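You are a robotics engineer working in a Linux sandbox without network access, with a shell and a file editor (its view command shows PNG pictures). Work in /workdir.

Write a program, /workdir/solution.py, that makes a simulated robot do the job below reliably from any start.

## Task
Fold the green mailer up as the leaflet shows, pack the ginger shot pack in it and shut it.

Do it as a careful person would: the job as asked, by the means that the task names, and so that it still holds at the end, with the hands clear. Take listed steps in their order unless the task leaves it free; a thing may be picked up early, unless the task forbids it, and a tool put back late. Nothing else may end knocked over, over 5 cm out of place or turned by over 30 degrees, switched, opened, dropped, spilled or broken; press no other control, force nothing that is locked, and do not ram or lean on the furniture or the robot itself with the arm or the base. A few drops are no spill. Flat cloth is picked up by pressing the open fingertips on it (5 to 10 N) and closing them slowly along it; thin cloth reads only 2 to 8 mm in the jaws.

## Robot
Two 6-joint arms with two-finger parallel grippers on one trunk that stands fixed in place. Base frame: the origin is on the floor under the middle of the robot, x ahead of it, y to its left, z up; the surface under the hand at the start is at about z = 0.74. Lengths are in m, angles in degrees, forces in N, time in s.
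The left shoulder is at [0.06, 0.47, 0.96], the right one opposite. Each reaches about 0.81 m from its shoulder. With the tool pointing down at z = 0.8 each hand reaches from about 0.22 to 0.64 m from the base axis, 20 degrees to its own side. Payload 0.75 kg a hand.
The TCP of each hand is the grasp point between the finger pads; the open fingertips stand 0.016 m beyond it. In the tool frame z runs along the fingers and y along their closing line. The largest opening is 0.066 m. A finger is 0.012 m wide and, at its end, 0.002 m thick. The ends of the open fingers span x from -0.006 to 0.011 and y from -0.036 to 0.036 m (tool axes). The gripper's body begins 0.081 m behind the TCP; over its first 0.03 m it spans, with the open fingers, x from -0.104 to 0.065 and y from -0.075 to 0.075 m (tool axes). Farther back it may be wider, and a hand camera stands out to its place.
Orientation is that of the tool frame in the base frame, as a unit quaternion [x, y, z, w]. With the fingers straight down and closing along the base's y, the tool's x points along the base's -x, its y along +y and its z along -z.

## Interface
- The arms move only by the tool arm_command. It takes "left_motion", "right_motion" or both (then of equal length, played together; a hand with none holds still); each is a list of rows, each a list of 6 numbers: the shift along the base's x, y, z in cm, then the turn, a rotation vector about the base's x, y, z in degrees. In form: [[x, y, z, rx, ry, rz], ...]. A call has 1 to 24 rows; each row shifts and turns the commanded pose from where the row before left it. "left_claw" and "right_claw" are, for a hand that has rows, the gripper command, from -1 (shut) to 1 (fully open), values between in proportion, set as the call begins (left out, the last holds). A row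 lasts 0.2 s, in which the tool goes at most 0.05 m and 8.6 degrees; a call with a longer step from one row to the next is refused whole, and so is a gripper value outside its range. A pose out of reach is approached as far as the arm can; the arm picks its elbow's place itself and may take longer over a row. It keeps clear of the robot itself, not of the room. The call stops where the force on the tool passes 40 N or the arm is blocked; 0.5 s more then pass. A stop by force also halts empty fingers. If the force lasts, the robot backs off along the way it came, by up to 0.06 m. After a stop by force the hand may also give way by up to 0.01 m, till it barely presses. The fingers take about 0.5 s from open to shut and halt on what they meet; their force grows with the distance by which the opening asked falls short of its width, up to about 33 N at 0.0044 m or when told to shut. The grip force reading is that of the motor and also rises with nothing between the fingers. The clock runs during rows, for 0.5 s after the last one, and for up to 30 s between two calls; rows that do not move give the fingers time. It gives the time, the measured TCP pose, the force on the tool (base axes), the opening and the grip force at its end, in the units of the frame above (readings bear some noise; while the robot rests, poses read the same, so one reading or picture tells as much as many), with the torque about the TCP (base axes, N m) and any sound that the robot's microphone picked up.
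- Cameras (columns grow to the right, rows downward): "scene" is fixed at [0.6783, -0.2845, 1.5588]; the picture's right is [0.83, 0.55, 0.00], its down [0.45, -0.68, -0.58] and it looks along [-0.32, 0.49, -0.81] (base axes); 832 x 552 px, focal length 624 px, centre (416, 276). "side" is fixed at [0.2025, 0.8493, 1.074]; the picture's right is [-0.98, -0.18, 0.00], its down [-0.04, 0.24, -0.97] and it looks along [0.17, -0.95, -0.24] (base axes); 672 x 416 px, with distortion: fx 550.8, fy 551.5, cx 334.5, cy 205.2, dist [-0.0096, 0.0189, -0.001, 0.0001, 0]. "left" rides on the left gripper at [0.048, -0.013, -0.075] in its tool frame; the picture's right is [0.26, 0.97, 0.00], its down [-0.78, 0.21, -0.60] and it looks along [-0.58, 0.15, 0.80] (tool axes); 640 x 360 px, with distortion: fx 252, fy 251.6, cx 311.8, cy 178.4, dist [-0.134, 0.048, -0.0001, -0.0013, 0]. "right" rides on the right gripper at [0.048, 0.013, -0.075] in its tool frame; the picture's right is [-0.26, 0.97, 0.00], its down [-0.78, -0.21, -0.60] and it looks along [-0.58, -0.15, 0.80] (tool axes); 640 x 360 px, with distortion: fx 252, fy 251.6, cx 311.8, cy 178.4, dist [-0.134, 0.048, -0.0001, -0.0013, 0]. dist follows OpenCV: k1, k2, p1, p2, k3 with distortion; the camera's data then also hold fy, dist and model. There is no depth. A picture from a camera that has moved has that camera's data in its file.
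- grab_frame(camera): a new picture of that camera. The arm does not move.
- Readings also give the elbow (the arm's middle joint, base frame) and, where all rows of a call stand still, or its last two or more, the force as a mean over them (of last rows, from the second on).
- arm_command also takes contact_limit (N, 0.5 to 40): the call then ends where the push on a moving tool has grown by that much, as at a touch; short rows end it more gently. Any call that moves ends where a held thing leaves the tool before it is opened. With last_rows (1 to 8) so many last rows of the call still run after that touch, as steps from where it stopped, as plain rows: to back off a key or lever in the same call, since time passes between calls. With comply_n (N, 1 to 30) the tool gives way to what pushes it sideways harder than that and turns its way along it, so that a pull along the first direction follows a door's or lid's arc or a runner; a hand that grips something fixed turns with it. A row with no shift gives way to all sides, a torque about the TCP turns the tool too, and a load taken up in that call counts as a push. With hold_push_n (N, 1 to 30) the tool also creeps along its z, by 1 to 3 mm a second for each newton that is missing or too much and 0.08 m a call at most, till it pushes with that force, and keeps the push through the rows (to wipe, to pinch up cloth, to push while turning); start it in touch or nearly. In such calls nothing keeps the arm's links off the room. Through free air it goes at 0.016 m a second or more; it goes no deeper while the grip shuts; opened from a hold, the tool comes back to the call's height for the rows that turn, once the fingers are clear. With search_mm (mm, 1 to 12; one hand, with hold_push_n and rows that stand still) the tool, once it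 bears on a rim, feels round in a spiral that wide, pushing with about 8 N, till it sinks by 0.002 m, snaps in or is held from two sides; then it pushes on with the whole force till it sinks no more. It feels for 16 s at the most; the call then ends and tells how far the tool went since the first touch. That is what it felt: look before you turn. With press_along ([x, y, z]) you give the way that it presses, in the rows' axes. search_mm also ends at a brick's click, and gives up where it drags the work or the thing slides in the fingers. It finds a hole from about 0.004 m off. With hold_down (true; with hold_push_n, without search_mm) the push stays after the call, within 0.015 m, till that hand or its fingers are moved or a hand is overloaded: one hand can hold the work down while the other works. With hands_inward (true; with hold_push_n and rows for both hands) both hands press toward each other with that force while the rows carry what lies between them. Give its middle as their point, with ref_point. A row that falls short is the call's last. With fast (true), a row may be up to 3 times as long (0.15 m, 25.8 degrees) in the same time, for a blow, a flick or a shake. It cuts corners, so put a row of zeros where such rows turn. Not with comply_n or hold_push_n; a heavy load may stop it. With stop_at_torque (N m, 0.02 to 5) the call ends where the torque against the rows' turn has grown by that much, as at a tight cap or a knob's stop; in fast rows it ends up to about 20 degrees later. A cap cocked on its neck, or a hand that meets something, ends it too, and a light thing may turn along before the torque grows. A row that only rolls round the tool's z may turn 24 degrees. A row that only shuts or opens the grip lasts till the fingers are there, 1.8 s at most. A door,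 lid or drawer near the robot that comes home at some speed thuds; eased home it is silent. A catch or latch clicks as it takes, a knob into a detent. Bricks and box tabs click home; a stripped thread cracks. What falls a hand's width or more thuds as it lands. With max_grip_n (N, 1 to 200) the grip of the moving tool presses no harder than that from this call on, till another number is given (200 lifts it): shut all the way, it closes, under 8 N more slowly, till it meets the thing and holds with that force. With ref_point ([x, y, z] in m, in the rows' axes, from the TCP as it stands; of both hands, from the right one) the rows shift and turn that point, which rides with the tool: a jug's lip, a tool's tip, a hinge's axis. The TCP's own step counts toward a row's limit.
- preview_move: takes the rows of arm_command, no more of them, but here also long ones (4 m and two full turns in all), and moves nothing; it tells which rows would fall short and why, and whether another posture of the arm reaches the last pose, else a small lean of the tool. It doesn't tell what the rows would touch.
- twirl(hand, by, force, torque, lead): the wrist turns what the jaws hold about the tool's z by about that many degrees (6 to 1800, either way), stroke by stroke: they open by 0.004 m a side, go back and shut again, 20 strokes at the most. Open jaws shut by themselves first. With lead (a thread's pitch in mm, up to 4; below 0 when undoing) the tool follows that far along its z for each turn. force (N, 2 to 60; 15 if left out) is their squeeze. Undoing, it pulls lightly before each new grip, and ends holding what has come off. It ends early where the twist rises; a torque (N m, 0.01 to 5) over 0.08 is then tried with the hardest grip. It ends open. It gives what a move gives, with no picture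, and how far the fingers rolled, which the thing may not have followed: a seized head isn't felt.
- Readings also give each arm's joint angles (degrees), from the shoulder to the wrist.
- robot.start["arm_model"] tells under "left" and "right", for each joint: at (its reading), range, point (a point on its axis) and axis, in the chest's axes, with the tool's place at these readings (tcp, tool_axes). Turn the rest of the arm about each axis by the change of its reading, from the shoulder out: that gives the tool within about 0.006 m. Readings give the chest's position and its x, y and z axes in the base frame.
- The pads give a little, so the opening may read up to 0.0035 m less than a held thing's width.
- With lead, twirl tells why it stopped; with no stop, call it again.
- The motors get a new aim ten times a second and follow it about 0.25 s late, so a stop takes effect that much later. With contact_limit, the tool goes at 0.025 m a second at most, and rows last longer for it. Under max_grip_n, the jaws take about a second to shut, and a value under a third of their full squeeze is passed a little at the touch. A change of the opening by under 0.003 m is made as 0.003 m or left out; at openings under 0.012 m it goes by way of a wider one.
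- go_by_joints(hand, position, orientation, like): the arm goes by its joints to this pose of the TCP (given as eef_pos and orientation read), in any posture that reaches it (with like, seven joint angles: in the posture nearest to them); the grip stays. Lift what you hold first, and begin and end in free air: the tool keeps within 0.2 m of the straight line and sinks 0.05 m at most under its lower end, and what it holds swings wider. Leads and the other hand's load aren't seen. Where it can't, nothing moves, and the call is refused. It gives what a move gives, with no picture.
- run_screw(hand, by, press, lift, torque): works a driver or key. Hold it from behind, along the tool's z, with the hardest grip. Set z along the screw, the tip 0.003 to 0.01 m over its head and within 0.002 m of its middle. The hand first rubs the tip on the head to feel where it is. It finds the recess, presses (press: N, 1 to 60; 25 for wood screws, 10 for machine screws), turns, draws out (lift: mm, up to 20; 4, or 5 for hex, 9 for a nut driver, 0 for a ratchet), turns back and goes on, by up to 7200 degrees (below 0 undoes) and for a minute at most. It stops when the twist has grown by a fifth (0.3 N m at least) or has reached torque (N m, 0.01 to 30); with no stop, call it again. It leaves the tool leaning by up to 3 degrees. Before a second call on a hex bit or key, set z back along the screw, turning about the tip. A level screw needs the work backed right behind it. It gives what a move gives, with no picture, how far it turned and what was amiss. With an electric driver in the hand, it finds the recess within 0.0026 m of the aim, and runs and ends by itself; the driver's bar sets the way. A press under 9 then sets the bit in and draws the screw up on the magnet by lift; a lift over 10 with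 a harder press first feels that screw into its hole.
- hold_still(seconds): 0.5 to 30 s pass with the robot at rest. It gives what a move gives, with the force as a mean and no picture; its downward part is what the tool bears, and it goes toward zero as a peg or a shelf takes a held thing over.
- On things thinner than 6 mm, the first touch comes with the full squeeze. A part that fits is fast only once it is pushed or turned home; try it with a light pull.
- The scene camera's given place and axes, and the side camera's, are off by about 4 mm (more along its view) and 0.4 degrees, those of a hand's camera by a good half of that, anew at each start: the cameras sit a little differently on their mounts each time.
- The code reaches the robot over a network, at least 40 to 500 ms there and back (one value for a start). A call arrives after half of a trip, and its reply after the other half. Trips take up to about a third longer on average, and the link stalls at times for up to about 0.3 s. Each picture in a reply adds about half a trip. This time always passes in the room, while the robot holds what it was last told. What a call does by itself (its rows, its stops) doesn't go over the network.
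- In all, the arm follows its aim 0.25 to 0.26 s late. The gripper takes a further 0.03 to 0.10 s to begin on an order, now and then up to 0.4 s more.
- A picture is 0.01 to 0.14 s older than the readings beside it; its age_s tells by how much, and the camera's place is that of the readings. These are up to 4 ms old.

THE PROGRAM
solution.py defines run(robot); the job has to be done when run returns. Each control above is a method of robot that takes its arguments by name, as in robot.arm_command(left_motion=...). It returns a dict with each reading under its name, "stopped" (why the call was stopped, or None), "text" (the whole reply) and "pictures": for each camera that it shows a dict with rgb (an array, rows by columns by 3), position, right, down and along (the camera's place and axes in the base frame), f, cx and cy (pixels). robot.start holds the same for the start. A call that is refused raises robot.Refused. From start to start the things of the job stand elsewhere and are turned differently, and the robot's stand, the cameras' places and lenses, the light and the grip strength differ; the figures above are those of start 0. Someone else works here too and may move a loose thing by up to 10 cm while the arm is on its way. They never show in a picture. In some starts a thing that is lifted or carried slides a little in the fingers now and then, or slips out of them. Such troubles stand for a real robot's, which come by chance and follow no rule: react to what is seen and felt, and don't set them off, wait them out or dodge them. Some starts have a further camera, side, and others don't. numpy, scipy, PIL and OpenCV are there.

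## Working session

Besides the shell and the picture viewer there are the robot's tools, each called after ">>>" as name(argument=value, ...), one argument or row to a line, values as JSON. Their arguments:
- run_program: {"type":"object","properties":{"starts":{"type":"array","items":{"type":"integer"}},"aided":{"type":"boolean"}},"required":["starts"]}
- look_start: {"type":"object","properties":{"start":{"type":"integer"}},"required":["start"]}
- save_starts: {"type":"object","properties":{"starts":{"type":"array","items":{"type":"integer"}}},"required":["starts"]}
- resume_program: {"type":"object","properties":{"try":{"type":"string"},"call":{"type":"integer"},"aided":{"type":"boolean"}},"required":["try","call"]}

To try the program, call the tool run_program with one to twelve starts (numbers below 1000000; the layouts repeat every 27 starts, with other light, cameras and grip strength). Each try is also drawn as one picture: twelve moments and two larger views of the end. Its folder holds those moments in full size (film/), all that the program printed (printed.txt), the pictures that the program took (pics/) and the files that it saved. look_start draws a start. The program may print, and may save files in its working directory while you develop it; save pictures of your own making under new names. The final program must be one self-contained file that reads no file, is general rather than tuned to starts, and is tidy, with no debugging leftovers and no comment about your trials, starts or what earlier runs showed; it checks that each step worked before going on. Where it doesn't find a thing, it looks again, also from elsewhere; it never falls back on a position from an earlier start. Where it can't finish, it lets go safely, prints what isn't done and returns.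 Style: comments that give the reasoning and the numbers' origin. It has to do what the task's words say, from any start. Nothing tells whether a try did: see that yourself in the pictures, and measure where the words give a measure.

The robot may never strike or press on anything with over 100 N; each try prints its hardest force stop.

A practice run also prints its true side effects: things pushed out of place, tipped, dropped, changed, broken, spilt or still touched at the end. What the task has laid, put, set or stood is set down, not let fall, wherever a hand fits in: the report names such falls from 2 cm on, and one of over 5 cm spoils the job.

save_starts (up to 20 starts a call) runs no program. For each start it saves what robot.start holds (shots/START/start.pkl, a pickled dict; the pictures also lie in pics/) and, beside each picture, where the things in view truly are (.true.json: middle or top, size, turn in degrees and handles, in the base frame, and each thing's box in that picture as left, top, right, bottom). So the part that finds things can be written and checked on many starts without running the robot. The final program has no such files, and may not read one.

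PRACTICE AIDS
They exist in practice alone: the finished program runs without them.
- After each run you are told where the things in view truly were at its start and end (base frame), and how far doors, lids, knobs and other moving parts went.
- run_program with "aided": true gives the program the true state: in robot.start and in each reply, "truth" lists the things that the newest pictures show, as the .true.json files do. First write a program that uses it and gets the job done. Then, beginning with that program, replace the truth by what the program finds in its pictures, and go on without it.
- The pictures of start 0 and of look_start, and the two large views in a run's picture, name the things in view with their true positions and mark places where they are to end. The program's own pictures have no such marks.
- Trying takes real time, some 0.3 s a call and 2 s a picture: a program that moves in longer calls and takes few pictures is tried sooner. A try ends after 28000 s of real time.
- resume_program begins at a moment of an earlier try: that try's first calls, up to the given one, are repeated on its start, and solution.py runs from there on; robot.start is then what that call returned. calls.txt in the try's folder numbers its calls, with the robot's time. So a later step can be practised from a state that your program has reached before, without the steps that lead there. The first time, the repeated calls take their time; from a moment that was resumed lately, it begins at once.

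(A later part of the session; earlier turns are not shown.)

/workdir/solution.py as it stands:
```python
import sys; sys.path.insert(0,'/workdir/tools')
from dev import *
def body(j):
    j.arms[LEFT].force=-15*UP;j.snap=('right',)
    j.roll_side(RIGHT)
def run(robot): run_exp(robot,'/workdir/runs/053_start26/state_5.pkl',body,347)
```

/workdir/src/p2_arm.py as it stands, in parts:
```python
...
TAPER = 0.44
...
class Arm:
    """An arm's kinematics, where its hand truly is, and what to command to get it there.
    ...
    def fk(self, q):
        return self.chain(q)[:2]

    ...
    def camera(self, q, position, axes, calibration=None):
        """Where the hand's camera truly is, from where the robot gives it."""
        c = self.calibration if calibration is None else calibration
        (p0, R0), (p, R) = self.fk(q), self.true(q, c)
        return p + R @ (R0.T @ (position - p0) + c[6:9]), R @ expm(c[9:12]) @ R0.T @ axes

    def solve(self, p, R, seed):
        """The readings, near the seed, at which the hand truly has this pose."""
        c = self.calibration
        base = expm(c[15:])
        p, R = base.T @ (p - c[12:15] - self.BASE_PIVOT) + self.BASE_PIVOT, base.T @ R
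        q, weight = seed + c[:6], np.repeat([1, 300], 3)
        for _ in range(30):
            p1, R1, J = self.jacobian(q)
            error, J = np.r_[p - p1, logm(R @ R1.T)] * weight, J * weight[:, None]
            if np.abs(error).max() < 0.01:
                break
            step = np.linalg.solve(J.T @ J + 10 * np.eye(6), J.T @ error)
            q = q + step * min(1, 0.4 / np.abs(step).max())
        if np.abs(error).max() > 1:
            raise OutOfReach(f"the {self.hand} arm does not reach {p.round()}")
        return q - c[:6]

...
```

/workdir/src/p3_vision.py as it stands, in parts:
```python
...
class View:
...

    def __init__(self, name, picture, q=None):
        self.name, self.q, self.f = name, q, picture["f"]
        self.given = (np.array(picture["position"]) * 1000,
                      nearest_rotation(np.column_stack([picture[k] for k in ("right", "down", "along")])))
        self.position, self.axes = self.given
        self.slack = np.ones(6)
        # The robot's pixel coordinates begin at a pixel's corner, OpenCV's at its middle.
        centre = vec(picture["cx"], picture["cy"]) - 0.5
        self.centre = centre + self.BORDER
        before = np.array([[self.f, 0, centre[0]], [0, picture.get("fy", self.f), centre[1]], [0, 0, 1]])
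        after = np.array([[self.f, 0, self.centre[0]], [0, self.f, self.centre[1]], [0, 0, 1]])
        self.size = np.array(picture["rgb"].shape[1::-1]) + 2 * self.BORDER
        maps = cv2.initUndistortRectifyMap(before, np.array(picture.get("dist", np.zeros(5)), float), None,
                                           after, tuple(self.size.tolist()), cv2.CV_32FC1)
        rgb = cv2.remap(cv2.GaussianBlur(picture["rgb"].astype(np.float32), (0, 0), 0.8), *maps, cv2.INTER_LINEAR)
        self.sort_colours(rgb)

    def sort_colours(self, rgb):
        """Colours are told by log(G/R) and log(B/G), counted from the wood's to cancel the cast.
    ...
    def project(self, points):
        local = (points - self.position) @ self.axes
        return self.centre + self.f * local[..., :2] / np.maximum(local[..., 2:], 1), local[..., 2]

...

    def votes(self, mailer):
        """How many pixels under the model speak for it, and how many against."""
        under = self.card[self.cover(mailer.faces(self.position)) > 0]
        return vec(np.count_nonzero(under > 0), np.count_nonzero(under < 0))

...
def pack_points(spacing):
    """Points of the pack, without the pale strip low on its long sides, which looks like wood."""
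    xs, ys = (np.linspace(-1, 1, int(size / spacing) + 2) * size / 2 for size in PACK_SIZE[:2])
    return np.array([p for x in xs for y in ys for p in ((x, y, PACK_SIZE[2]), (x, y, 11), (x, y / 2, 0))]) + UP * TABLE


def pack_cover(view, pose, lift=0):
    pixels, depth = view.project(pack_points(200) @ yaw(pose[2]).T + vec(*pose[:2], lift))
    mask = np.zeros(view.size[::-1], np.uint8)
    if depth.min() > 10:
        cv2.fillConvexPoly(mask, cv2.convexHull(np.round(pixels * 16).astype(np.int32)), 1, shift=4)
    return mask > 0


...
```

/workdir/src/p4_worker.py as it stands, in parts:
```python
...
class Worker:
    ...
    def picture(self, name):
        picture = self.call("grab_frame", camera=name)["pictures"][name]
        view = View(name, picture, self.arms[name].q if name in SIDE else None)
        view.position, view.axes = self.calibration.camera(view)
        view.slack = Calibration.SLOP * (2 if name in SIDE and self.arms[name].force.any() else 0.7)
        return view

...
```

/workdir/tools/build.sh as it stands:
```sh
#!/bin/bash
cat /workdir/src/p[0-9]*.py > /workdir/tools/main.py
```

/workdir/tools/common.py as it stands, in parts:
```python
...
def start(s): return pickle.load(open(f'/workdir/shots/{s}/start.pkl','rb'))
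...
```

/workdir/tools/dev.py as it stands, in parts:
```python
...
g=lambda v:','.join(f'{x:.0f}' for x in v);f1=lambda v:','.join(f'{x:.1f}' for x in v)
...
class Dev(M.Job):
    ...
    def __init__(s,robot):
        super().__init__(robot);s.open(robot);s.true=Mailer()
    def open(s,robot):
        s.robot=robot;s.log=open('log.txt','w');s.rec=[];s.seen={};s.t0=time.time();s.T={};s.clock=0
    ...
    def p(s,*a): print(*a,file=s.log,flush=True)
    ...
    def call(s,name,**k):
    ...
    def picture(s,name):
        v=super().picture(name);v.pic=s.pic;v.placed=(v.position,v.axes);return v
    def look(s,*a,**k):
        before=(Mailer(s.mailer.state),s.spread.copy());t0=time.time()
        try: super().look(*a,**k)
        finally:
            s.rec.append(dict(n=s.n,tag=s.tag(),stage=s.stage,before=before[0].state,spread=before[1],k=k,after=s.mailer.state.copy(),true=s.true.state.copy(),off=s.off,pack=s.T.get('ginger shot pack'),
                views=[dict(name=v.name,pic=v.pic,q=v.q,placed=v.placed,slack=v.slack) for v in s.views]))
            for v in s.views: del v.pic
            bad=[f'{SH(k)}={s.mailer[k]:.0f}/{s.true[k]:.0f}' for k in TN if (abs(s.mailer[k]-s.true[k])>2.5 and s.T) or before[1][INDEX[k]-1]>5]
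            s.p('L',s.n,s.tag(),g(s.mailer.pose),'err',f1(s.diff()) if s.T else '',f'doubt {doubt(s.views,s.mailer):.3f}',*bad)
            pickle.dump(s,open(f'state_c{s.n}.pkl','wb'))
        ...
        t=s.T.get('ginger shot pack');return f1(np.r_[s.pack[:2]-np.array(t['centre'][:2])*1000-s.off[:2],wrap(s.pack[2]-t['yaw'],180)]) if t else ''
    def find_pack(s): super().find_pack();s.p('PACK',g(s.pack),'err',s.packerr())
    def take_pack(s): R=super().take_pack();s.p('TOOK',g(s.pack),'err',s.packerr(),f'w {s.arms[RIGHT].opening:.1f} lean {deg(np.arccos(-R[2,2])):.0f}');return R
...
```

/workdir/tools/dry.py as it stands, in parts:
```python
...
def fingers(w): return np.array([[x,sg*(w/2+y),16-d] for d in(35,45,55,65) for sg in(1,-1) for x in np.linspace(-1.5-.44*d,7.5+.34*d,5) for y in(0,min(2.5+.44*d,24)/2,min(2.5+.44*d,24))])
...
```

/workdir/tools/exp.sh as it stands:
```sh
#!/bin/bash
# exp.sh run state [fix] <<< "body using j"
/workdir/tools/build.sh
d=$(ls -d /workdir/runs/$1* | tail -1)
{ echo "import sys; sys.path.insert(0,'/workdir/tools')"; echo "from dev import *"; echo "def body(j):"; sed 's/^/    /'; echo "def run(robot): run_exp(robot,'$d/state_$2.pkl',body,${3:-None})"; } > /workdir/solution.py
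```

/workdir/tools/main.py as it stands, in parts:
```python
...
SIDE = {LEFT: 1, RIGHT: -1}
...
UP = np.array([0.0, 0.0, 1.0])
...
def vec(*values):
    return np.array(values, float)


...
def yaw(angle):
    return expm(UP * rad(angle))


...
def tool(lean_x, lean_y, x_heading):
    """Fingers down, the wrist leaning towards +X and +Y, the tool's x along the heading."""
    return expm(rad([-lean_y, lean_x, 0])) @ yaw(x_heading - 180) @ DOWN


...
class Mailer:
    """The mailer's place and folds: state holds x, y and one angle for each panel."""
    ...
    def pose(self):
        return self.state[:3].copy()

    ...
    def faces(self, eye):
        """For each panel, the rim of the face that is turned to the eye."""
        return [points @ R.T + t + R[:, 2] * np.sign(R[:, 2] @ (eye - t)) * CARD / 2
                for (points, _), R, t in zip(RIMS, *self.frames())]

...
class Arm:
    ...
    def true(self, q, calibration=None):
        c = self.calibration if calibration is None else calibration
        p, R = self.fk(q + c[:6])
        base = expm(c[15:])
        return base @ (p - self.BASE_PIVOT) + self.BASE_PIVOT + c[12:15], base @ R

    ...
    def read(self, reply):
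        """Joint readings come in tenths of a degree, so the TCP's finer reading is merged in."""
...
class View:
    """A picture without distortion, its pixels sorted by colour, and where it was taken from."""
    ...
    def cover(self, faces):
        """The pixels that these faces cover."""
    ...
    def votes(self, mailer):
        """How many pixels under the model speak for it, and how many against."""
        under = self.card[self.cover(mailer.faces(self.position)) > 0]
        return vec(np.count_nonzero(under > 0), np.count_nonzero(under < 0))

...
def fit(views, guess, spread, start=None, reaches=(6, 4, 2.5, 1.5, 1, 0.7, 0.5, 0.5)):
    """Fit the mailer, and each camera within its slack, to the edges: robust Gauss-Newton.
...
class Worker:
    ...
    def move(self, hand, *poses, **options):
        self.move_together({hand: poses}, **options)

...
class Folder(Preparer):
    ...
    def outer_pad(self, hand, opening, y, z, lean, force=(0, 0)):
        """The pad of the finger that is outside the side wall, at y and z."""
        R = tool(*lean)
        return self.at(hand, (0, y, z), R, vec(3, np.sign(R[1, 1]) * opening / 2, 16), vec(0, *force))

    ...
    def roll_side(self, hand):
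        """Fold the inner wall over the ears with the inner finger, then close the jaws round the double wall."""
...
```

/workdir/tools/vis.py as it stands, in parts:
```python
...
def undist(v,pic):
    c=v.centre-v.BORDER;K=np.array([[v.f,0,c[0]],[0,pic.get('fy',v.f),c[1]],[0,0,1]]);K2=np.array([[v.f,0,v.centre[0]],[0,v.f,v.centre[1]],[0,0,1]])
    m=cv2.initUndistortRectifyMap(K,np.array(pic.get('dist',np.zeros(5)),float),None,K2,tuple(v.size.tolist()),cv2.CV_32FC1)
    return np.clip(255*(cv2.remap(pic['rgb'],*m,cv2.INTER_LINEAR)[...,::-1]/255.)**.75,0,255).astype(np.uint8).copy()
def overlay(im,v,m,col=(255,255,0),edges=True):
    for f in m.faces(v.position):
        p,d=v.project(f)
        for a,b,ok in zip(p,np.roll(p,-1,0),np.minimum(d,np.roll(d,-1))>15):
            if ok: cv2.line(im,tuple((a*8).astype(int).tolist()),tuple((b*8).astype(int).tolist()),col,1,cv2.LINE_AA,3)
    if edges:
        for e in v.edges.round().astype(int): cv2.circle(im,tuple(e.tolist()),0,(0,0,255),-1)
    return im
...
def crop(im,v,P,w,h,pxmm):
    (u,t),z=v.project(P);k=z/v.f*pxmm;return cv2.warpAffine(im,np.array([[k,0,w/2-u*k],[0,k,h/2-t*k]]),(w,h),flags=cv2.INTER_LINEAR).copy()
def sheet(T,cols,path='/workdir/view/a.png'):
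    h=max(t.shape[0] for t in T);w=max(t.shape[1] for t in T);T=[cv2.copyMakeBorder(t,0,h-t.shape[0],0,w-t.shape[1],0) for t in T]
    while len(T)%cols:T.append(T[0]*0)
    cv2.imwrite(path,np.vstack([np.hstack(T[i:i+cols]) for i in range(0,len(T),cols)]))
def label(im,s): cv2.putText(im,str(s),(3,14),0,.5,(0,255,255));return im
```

View /workdir/view/a.png

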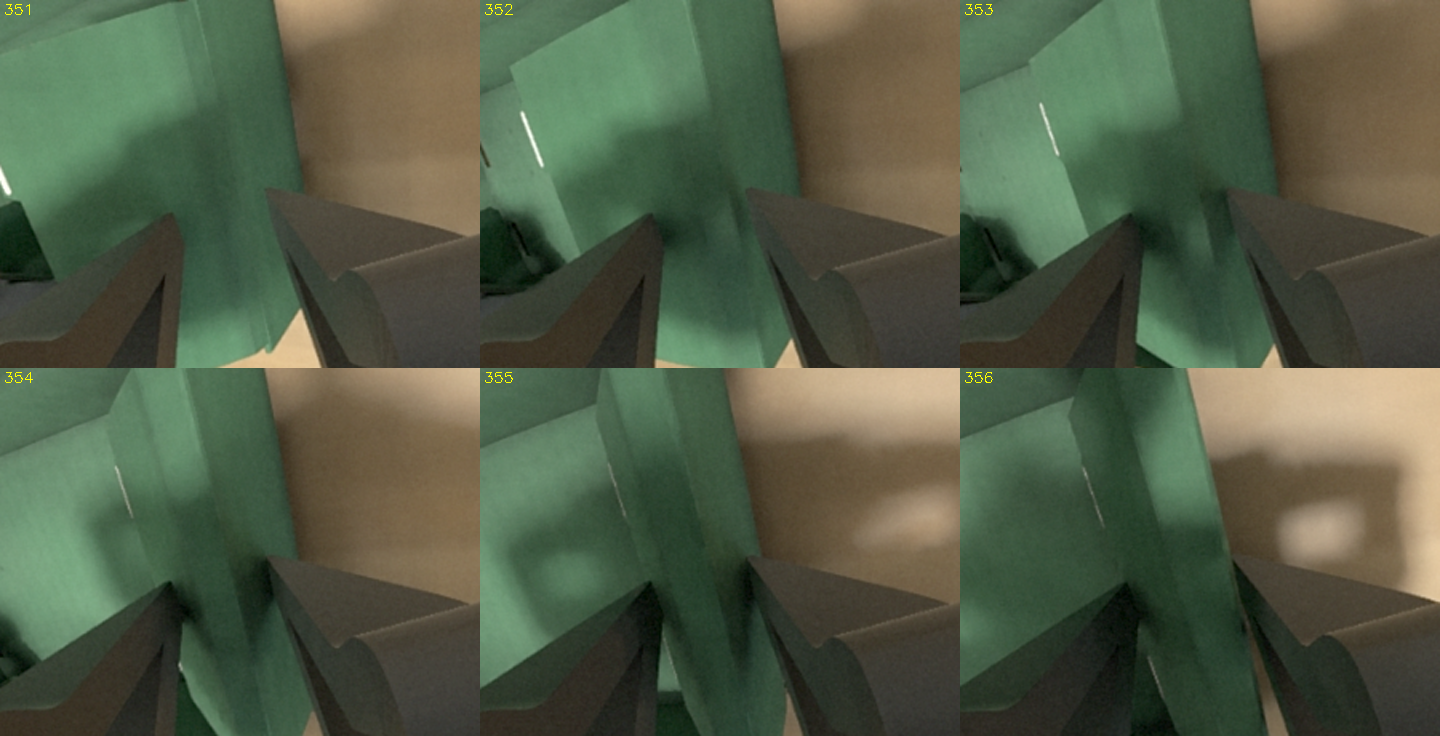

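```bash
cd /workdir; tools/exp.sh 053 5 347 <<'E'
j.arms[LEFT].force=-15*UP;j.seen={}
j.roll_side(RIGHT);hand=RIGHT
def to(opening, y, z, lean_y=0, force=(0, 0), **o):
    j.move(hand, j.outer_pad(hand, opening, y, z, (-9, lean_y, 0), force), touching=True, **{"still": 3, **o});j.p('    ',f'w {j.arms[hand].opening:.1f}',f1([j.true['right '+k] for k in('outer','top','inner')]))
to(27,91,9,-1,step=3,still=1)
j.move(hand,j.outer_pad(hand,18,90,9,(-9,-1,0)),opening=16,still=3,touching=True);to(16,90,9)
j.move(hand,j.outer_pad(hand,13,90,8,(-9,-1,0)),opening=13,still=3,touching=True);to(13,90,8)
j.move(hand,j.outer_pad(hand,10,90,6,(-9,-1,0),(0,-3)),opening=10,still=3,touching=True);to(10,90,6,0,(0,-3))
to(10,90,5,-5,(0,-3),turn=2)
to(10,90,5,-10,(0,-3),turn=2)
j.move(hand, j.outer_pad(hand, 30, 100, 12, (-9, 0, 0)), opening=30, still=3, step=30);to(30,100,75,5)
E
```

```text
(no output)
```

>>> resume_program(
  try="053_start26",
  call=347,
  aided=true,
)

```text
start 26: the program ran to its end; ended at 792 s after 22 calls; force stops 0; side effects: gift front is still touched; picture: runs/056_start26/film.png
truly, at the start (base frame, m): green mailer middle [0.358, 0.054, 0.741], turned -93.0 degrees; ginger shot pack middle [0.537, -0.212, 0.758], turned 97.0 degrees; green mailer inside top [0.362, 0.054, 0.743], turned -93.0 degrees; kale wad middle [0.481, -0.35, 0.764], turned -85.0 degrees; pineapple cube middle [0.41, -0.375, 0.764], turned -111.0 degrees; green mailer right inner wall middle [0.35, -0.112, 0.741], turned to 0.0 degrees (shut 90.0, open 0.0); green mailer right wall top middle [0.351, -0.085, 0.741], turned to 0.0 degrees (shut 90.0, open 0.0); kale wad middle [0.477, -0.407, 0.764], turned -98.0 degrees; pineapple cube middle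 [0.405, -0.435, 0.764], turned -97.0 degrees; green mailer right back ear middle [0.428, -0.057, 0.741], turned to 0.0 degrees (shut 90.0, open 0.0); green mailer right outer wall middle [0.353, -0.058, 0.741], turned to 0.0 degrees (shut 90.0, open 0.0); green mailer front wall middle [0.282, 0.058, 0.741], turned to 0.0 degrees (shut 90.0, open 0.0); small chopping board middle [0.445, -0.435, 0.746], turned -90.0 degrees; green mailer left front ear middle [0.288, 0.165, 0.741], turned to -0.0 degrees (shut 90.0, open 0.0); green mailer right lid wing middle [0.506, -0.047, 0.741], turned to 0.0 degrees (shut 90.0, open 0.0); green mailer right front ear middle [0.278, -0.05, 0.741], turned to -0.0 degrees (shut 90.0, open 0.0)
truly, at the end (base frame, m): green mailer middle [0.418, 0.053, 0.741], turned -89.0 degrees; ginger shot pack middle [0.537, -0.212, 0.758], turned 97.0 degrees; green mailer inside top [0.422, 0.053, 0.743], turned -89.0 degrees; green mailer right wall top middle [0.419, -0.032, 0.79], turned to 75.5 degrees (shut 90.0, open 0.0); green mailer left front ear middle [0.386, 0.139, 0.764], turned to 84.8 degrees (shut 90.0, open 0.0); green mailer front wall middle [0.365, 0.052, 0.765], turned to 90.2 degrees (shut 90.0, open 0.0); green mailer right inner wall middle [0.419, -0.029, 0.768], turned to 103.4 degrees (shut 90.0, open 0.0); green mailer right outer wall middle [0.419, -0.036, 0.766], turned to 89.6 degrees (shut 90.0, open 0.0); green mailer right lid wing middle [0.483, -0.04, 0.841], turned to 1.4 degrees (shut 90.0, open 0.0); green mailer right back ear middle [0.452, -0.032, 0.767], turned to 89.4 degrees (shut 90.0, open 0.0); green mailer left outer wall middle [0.416, 0.165, 0.742], turned to 0.8 degrees (shut 90.0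, open 0.0); green mailer left back ear middle [0.449, 0.14, 0.767], turned to 85.8 degrees (shut 90.0, open 0.0); green mailer left wall top middle [0.416, 0.193, 0.742], turned to 0.2 degrees (shut 90.0, open 0.0); green mailer lid middle [0.482, 0.054, 0.84], turned to 1.0 degrees (shut 90.0, open 0.0); green mailer back wall middle [0.473, 0.054, 0.765], turned to 82.5 degrees (shut 90.0, open 0.0); green mailer left inner wall middle [0.415, 0.219, 0.743], turned to -0.0 degrees (shut 90.0, open 0.0)
truly, parts that move: green mailer right inner wall turns from 90 (shut) to 0 (open) degrees: 0 at the start, 0 to 107 on the way, 103.4 at the end; green mailer right wall top turns from 90 (shut) to 0 (open) degrees: 0 at the start, 0 to 90.7 on the way, 75.5 at the end; green mailer right back ear turns from 90 (shut) to 0 (open) degrees: 0 at the start, 0 to 94.2 on the way, 89.4 at the end; green mailer right outer wall turns from 90 (shut) to 0 (open) degrees: 0 at the start, 0 to 90.8 on the way, 89.6 at the end; green mailer front wall turns from 90 (shut) to 0 (open) degrees: 0 at the start, 0 to 90.3 on the way, 90.2 at the end; green mailer left front ear turns from 90 (shut) to 0 (open) degrees: -0 at the start, -0 to 84.9 on the way, 84.8 at the end; green mailer right lid wing turns from 90 (shut) to 0 (open) degrees: 0 at the start, 0 to 1.5 on the way, 1.4 at the end; green mailer right front ear turns from 90 (shut) to 0 (open) degrees: -0 at the start, -0 to 97.3 on the way, 89.5 at the end
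```

```bash
cd /workdir; tail -n +6 runs/056_start26/log.txt | cut -c1-150
```

```text
  353 roll_side:1401 r(1,82,44) e(1,1,2) w25/1 | 0,-1,0 Rbe=94 Rfe=97 Rtop=69 Rinner=42
  354 roll_side:1401 r(1,80,37) e(1,-0,4) w23/3 | 0,-1,0 Rfe=90 Rtop=80 Rinner=55
  355 roll_side:1401 r(2,80,28) e(2,-0,5) w23/2 | 0,-1,0 back=83 Rtop=87 Rinner=62
  356 roll_side:1401 r(1,78,16) e(1,-0,4) w27/3 | 1,-1,0 Rbe=90 Rtop=90
  357  r(2,78,12) e(2,0,3) w27/2 | 0,-1,1 Rbe=93 Rinner=65
     w 26.9 90.1,90.7,65.3
  STOP 358  stopped in row 4 (right hand): the held thing left the tool; the commanded pose is now the measured one
  359  r(3,83,12) e(3,2,3) w15/6 | 1,-0,1 Rbe=89 Rtop=73 Rinner=99
. 359  r(3,83,12) e(3,2,3) w15/6 | 1,-0,1
. 360  r(3,83,11) e(3,1,2) w14/4 | 1,-0,1
     w 14.4 89.2,72.9,99.8
  STOP 361  stopped in row 3 (right hand): the held thing left the tool; the commanded pose is now the measured one
  362  r(-1,85,5) e(-1,1,-2) w13/0 | 1,-1,-0 Rinner=105
. 362  r(-1,85,5) e(-1,1,-2) w13/0 | 1,-1,-0
. 363  r(-2,85,6) e(-2,1,-2) w13/1 | -0,-1,-0
     w 13.1 89.5,70.8,104.7
  364  r(-2,86,4) e(-2,1,-2) w9/10 | -0,-1,-0 Rinner=107
. 365  r(-1,86,4) e(-1,1,-2) w10/1 | -0,-1,-0
     w 10.1 89.8,74.4,105.6
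  366  r(-1,86,4) e(-1,1,-0) w10/0 | 0,-0,-0 Rtop=76 Rinner=105
     w 9.8 90.2,75.7,104.6
. 367  r(-0,87,5) e(-0,2,1) w12/9 | 1,0,0
     w 11.8 90.5,75.6,104.6
. 368  r(0,87,9) e(0,2,-3) w30/0 | 1,1,0
. 369  r(-2,85,76) e(-2,-0,-1) w30/0 | 1,1,0
     w 29.8 89.6,75.5,103.4
== end call 369 clock 791 real 58
```

```bash
cd /workdir; python3 - <<'E'
s=open('solution.py').read()
s=s.replace("def run(robot)","""    R=tool(-9,0,0)
    j.move(hand,j.at(hand,(0,83.5,62),R),opening=0,still=3)
    j.move(hand,j.at(hand,(0,83.5,55),R),step=4)
    for f in (5,10,15,20,25):
        j.move(hand,j.at(hand,(0,83.5,52),R,force=-UP*f),step=4);j.p('    ',f,f1([j.true['right '+k] for k in('outer','top','inner')]))
    j.move(hand,j.at(hand,(0,83.5,75),R));j.p('    ',f,f1([j.true['right '+k] for k in('outer','top','inner')]))
def run(robot)""")
open('solution.py','w').write(s)
E
```

```text
(no output)
```

>>> resume_program(
  try="053_start26",
  call=347,
  aided=true,
)

```text
start 26: the program ran to its end; ended at 804 s after 30 calls; force stops 0; side effects: gift front is still touched; picture: runs/057_start26/film.png
truly, at the start (base frame, m): green mailer middle [0.358, 0.054, 0.741], turned -93.0 degrees; ginger shot pack middle [0.537, -0.212, 0.758], turned 97.0 degrees; green mailer inside top [0.362, 0.054, 0.743], turned -93.0 degrees; kale wad middle [0.481, -0.35, 0.764], turned -85.0 degrees; pineapple cube middle [0.41, -0.375, 0.764], turned -111.0 degrees; green mailer right inner wall middle [0.35, -0.112, 0.741], turned to 0.0 degrees (shut 90.0, open 0.0); green mailer right wall top middle [0.351, -0.085, 0.741], turned to 0.0 degrees (shut 90.0, open 0.0); kale wad middle [0.477, -0.407, 0.764], turned -98.0 degrees; pineapple cube middle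 [0.405, -0.435, 0.764], turned -97.0 degrees; green mailer right back ear middle [0.428, -0.057, 0.741], turned to 0.0 degrees (shut 90.0, open 0.0); green mailer right outer wall middle [0.353, -0.058, 0.741], turned to 0.0 degrees (shut 90.0, open 0.0); green mailer front wall middle [0.282, 0.058, 0.741], turned to 0.0 degrees (shut 90.0, open 0.0); small chopping board middle [0.445, -0.435, 0.746], turned -90.0 degrees; green mailer left front ear middle [0.288, 0.165, 0.741], turned to -0.0 degrees (shut 90.0, open 0.0); green mailer right lid wing middle [0.506, -0.047, 0.741], turned to 0.0 degrees (shut 90.0, open 0.0); green mailer right front ear middle [0.278, -0.05, 0.741], turned to -0.0 degrees (shut 90.0, open 0.0)
truly, at the end (base frame, m): green mailer middle [0.417, 0.051, 0.742], turned -89.0 degrees; ginger shot pack middle [0.537, -0.212, 0.758], turned 97.0 degrees; green mailer inside top [0.421, 0.051, 0.743], turned -89.0 degrees; green mailer left front ear middle [0.386, 0.137, 0.764], turned to 84.8 degrees (shut 90.0, open 0.0); green mailer right wall top middle [0.418, -0.034, 0.789], turned to 92.2 degrees (shut 90.0, open 0.0); green mailer front wall middle [0.364, 0.05, 0.765], turned to 90.3 degrees (shut 90.0, open 0.0); green mailer right lid wing middle [0.473, -0.042, 0.842], turned to 1.4 degrees (shut 90.0, open 0.0); green mailer right inner wall middle [0.418, -0.03, 0.766], turned to 86.9 degrees (shut 90.0, open 0.0); green mailer right outer wall middle [0.418, -0.038, 0.766], turned to 89.4 degrees (shut 90.0, open 0.0); green mailer right back ear middle [0.449, -0.034, 0.765], turned to 89.4 degrees (shut 90.0, open 0.0); green mailer left outer wall middle [0.415, 0.163, 0.742], turned to 0.9 degrees (shut 90.0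, open 0.0); green mailer left back ear middle [0.446, 0.138, 0.765], turned to 85.8 degrees (shut 90.0, open 0.0); green mailer lid middle [0.472, 0.052, 0.84], turned to 1.0 degrees (shut 90.0, open 0.0); green mailer left wall top middle [0.415, 0.191, 0.742], turned to 0.2 degrees (shut 90.0, open 0.0); green mailer back wall middle [0.47, 0.052, 0.766], turned to 87.9 degrees (shut 90.0, open 0.0); green mailer tuck flap middle [0.473, 0.052, 0.912], turned to 0.9 degrees (shut 90.0, open 0.0)
truly, parts that move: green mailer right inner wall turns from 90 (shut) to 0 (open) degrees: 0 at the start, 0 to 108.9 on the way, 86.9 at the end; green mailer right wall top turns from 90 (shut) to 0 (open) degrees: 0 at the start, 0 to 92.2 on the way, 92.2 at the end; green mailer right back ear turns from 90 (shut) to 0 (open) degrees: 0 at the start, 0 to 94.5 on the way, 89.4 at the end; green mailer right outer wall turns from 90 (shut) to 0 (open) degrees: 0 at the start, 0 to 90.8 on the way, 89.4 at the end; green mailer front wall turns from 90 (shut) to 0 (open) degrees: 0 at the start, 0 to 90.4 on the way, 90.3 at the end; green mailer left front ear turns from 90 (shut) to 0 (open) degrees: -0 at the start, -0 to 84.9 on the way, 84.8 at the end; green mailer right lid wing turns from 90 (shut) to 0 (open) degrees: 0 at the start, 0 to 1.5 on the way, 1.4 at the end; green mailer right front ear turns from 90 (shut) to 0 (open) degrees: -0 at the start, -0 to 97.9 on the way, 89.4 at the end
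```

```bash
cd /workdir; tail -n +6 runs/057_start26/log.txt | cut -c1-150 | tail -32
```

```text
     w 14.6 89.2,72.9,99.7
  STOP 361  stopped in row 4 (right hand): the held thing left the tool; the commanded pose is now the measured one
  362  r(-2,85,5) e(-2,1,-3) w13/1 | 0,-1,-0 Rinner=105
. 362  r(-2,85,5) e(-2,1,-3) w13/1 | 0,-1,-0
. 363  r(-2,85,5) e(-2,1,-3) w13/1 | 0,-1,-0
     w 13.0 89.5,70.8,104.8
  364  r(-2,87,4) e(-2,2,-2) w9/3 | 0,-1,-0 Rinner=109
. 365  r(-2,87,4) e(-2,1,-2) w9/3 | 0,-1,-0
     w 9.1 89.9,71.9,108.2
. 366  r(-2,87,4) e(-2,2,-0) w10/5 | 0,-1,-0
     w 9.7 90.2,72.5,107.6
. 367  r(-0,87,5) e(-0,2,1) w12/9 | 1,0,0
     w 11.9 90.5,72.7,107.4
  368  r(1,88,9) e(1,3,-3) w30/0 | 2,1,1 Rinner=106
. 369  r(-3,85,76) e(-2,-0,0) w30/0 | 2,1,0
     w 29.9 89.7,72.9,105.9
. 370  r(-3,84,61) e(-3,0,-1) w0/23 | 2,1,0
. 371  r(-2,82,54) e(-2,-1,-1) w0/23 | 2,0,0
  HEARD 372 click, click
  372  r(-2,82,53) e(-2,-2,1) w0/23 | 2,1,0 Rtop=80 Rinner=99
     5 89.7,80.3,98.8
  373  r(-2,81,53) e(-2,-2,1) w0/23 | 1,1,1 back=88
     10 90.5,80.9,98.8
  374  r(-2,82,53) e(-2,-2,1) w0/23 | 1,1,1 Rtop=84
     15 89.8,83.6,96.9
  375  r(-2,82,52) e(-2,-1,-0) w0/23 | 1,1,1 Rtop=88 Rinner=93
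     20 89.5,87.7,92.8
  376  r(-2,82,52) e(-2,-1,-0) w0/22 | 1,1,1 Rtop=92 Rinner=89
     25 89.4,91.5,89.0
  377  r(1,82,79) e(1,-1,4) w0/23 | 0,-1,0 Rinner=87
     25 89.4,92.2,86.9
== end call 377 clock 804 real 81
```

```bash
cd /workdir; cat > tools/lk.py <<'E'
"""lk.py run call [call..] : the look's pictures with the fitted (cyan) model; wrong pixels red"""
import sys,glob,pickle;sys.path.insert(0,'/workdir/tools')
from dev import *
import vis
def load(run): return pickle.load(open(sorted(glob.glob('/workdir/runs/'+run+'*'))[-1]+'/rec.pkl','rb'))
def views(r):
    V=[]
    for x in r['views']:
        v=View(x['name'],x['pic'],x['q']);v.position,v.axes=x['placed'];v.slack=x['slack'];v.pic=x['pic'];V.append(v)
    return V
def tile(v,m,edges=False):
    im=vis.overlay(vis.undist(v,v.pic),v,m,edges=edges);im[(v.cover(m.faces(v.position))>0)&(v.card<0)]=(0,0,255)
    return vis.crop(im,v,m.centre+UP*50,460,400,1.0) if v.name=='scene' else cv2.resize(im[30:-30,30:-30],(648,400),interpolation=cv2.INTER_AREA)
if __name__=='__main__':
    rec=load(sys.argv[1]);rows=[]
    for n in map(int,sys.argv[2:]):
        r=[r for r in rec if r['n']==n][0];V=views(r);m=Mailer(r['after']);fit(V,m,np.full(19,1e-3),reaches=(2,1,.5))
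        print(n,[(v.name,g(v.votes(m))) for v in V]);rows.append(vis.label(np.hstack([tile(v,m) for v in V]),n))
    vis.sheet(rows,1)
E
python3 tools/lk.py 053 187 209
```

```text
187 [('left', '29242,703'), ('right', '21660,6670'), ('scene', '23558,14')]
209 [('left', '20996,300'), ('right', '58062,3336'), ('scene', '10308,75')]
```

View /workdir/view/a.png

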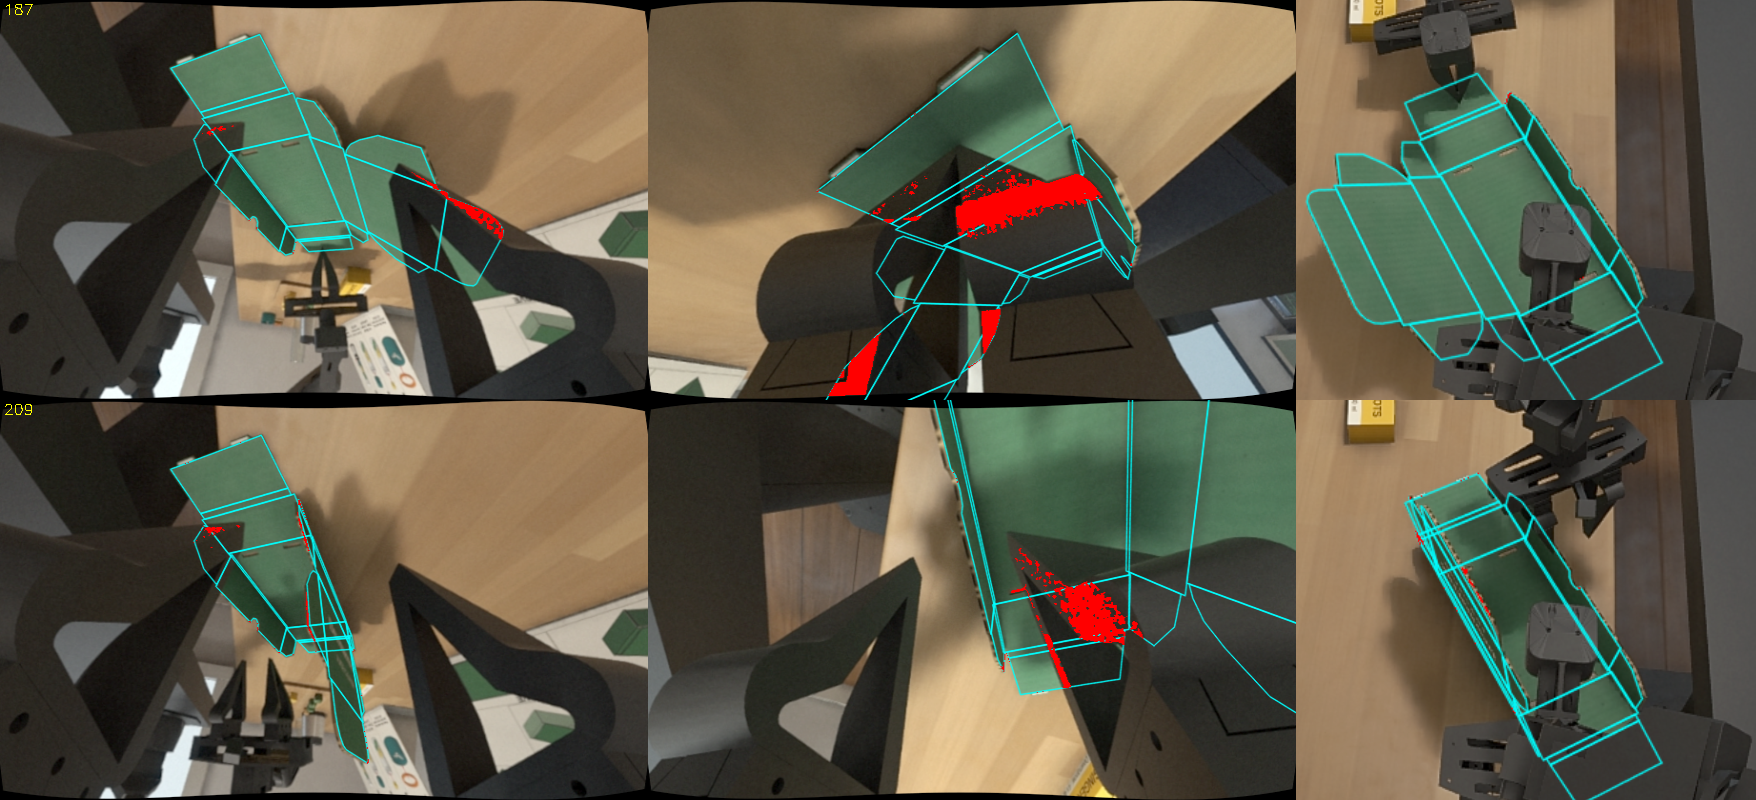

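```bash
cd /workdir; python3 - <<'E'
p='src/p3_vision.py';s=open(p).read()
s=s.replace('''    def __init__(self, name, picture, q=None):
        self.name, self.q, self.f = name, q, picture["f"]
''','''    def __init__(self, name, picture, q=None, fingers=()):
        self.name, self.q, self.f = name, q, picture["f"]
''')
s=s.replace('''        self.sort_colours(rgb)
''','''        # A hand's own fingers shine with the wood's colour, so they are blacked out.
        for finger in fingers:
            rgb[self.hull(finger)] = 0
        self.sort_colours(rgb)
''')
s=s.replace('''    def votes(self, mailer):''','''    def hull(self, points):
        """The pixels that a convex body covers."""
        pixels, depth = self.project(points)
        mask = np.zeros(self.size[::-1], np.uint8)
        if depth.min() > 10:
            cv2.fillConvexPoly(mask, cv2.convexHull(np.round(pixels * 16).astype(np.int32)), 1, shift=4)
        return mask > 0

    def votes(self, mailer):''')
old=s[s.index("def pack_cover"):s.index("def find_pack")]
s=s.replace(old,'''def pack_cover(view, pose):
    return view.hull(pack_points(200) @ yaw(pose[2]).T + vec(*pose[:2], 0))


''')
open(p,'w').write(s)
p='src/p2_arm.py';s=open(p).read()
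s=s.replace('''    def solve(self, p, R, seed):''','''    def fingers(self):
        """The corners of each finger as the motors read it, 2 mm too large all round."""
        p, R = self.fk(self.q)
        return [np.array([(x, side * (self.opening / 2 + y), 18 - d) for d in (0, 70)
                          for x in (-3.5 - TAPER * d, 9.5 + TAPER * d) for y in (-2, 4.5 + TAPER * d)]) @ R.T + p
                for side in (-1, 1)]

    def solve(self, p, R, seed):''')
open(p,'w').write(s)
p='src/p4_worker.py';s=open(p).read()
s=s.replace('''        view = View(name, picture, self.arms[name].q if name in SIDE else None)
''','''        arm = self.arms.get(name)
        view = View(name, picture, arm.q, arm.fingers()) if arm else View(name, picture)
''')
open(p,'w').write(s)
p='tools/dev.py';s=open(p).read()
s=s.replace("v.placed=(v.position,v.axes);return v","v.placed=(v.position,v.axes);v.fingers=s.arms[name].fingers() if name in SIDE else ();return v").replace("slack=v.slack) for","slack=v.slack,fingers=v.fingers) for")
open(p,'w').write(s)
p='tools/lk.py';s=open(p).read()
s=s.replace("View(x['name'],x['pic'],x['q'])","View(x['name'],x['pic'],x['q'],x.get('fingers',()))")
open(p,'w').write(s)
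E
tools/build.sh; cat > /tmp/t5.py <<'E'
import sys;sys.path.insert(0,'/workdir/tools')
from lk import *
import common
rec=load('053');st=common.start(26);T=[]
for n,h,w in((187,'left',66),(187,'right',0),(209,'right',40),(312,'left',2)):
    x=[x for r in rec if r['n']==n for x in r['views'] if x['name']==h][0];a=Arm(st,h);a.q=x['q'];a.opening=w
    v=View(h,x['pic'],x['q'],a.fingers());im=vis.undist(v,x['pic'])
    for f in a.fingers(): cv2.drawContours(im,cv2.findContours(v.hull(f).astype(np.uint8),1,1)[0],-1,(0,255,255),1)
    im[v.wood&(v.card<0)]//=2;T.append(im)
vis.sheet(T,2)
E
python3 /tmp/t5.py
```

```text
(no output)
```

View /workdir/view/a.png

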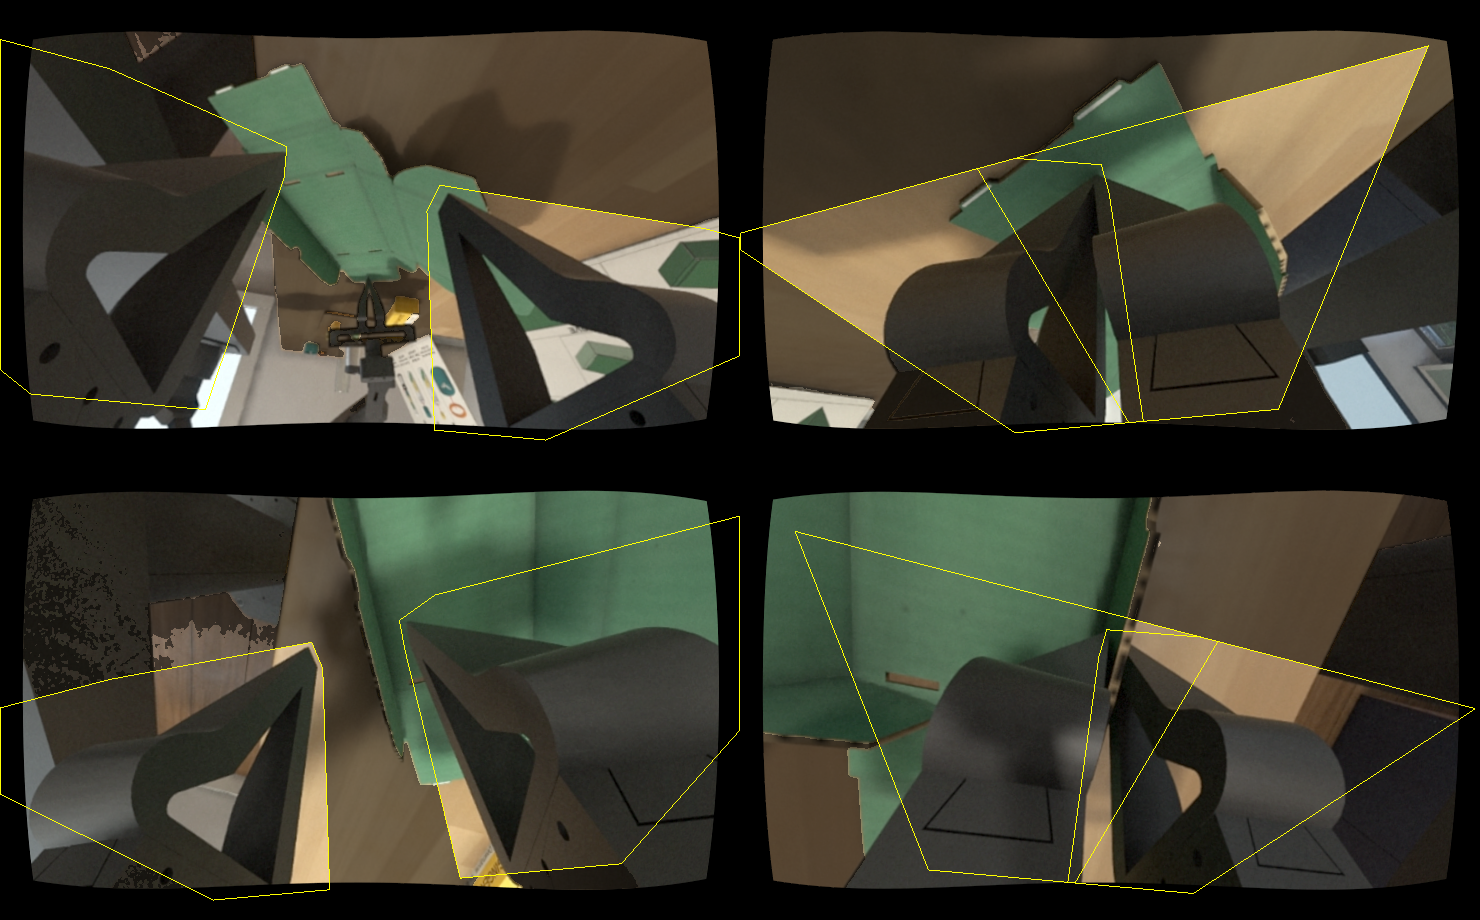

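```bash
cd /workdir; python3 - <<'E'
p='src/p2_arm.py';s=open(p).read()
old=s[s.index('        """The corners of each finger as'):s.index("    def solve(self, p, R, seed)")]
s=s.replace(old,'''        """The corners of each finger as the motors read it, from three sections traced in its camera."""
        p, R = self.fk(self.q)
        corners = np.array([(x, y, z) for z, xs, thick in ((17, (-3, 9), 4), (-36, (-25, 21), 26), (-56, (-45, 16), 34))
                            for x in xs for y in (self.opening / 2 - 1.5, self.opening / 2 + thick)])
        return [corners * (1, side, 1) @ R.T + p for side in (-1, 1)]

''')
open(p,'w').write(s)
E
tools/build.sh; sed -i 's/T.append(im)/T.append(cv2.resize(im,None,fx=.6,fy=.6,interpolation=cv2.INTER_AREA))/' /tmp/t5.py; python3 /tmp/t5.py
```

```text
(no output)
```

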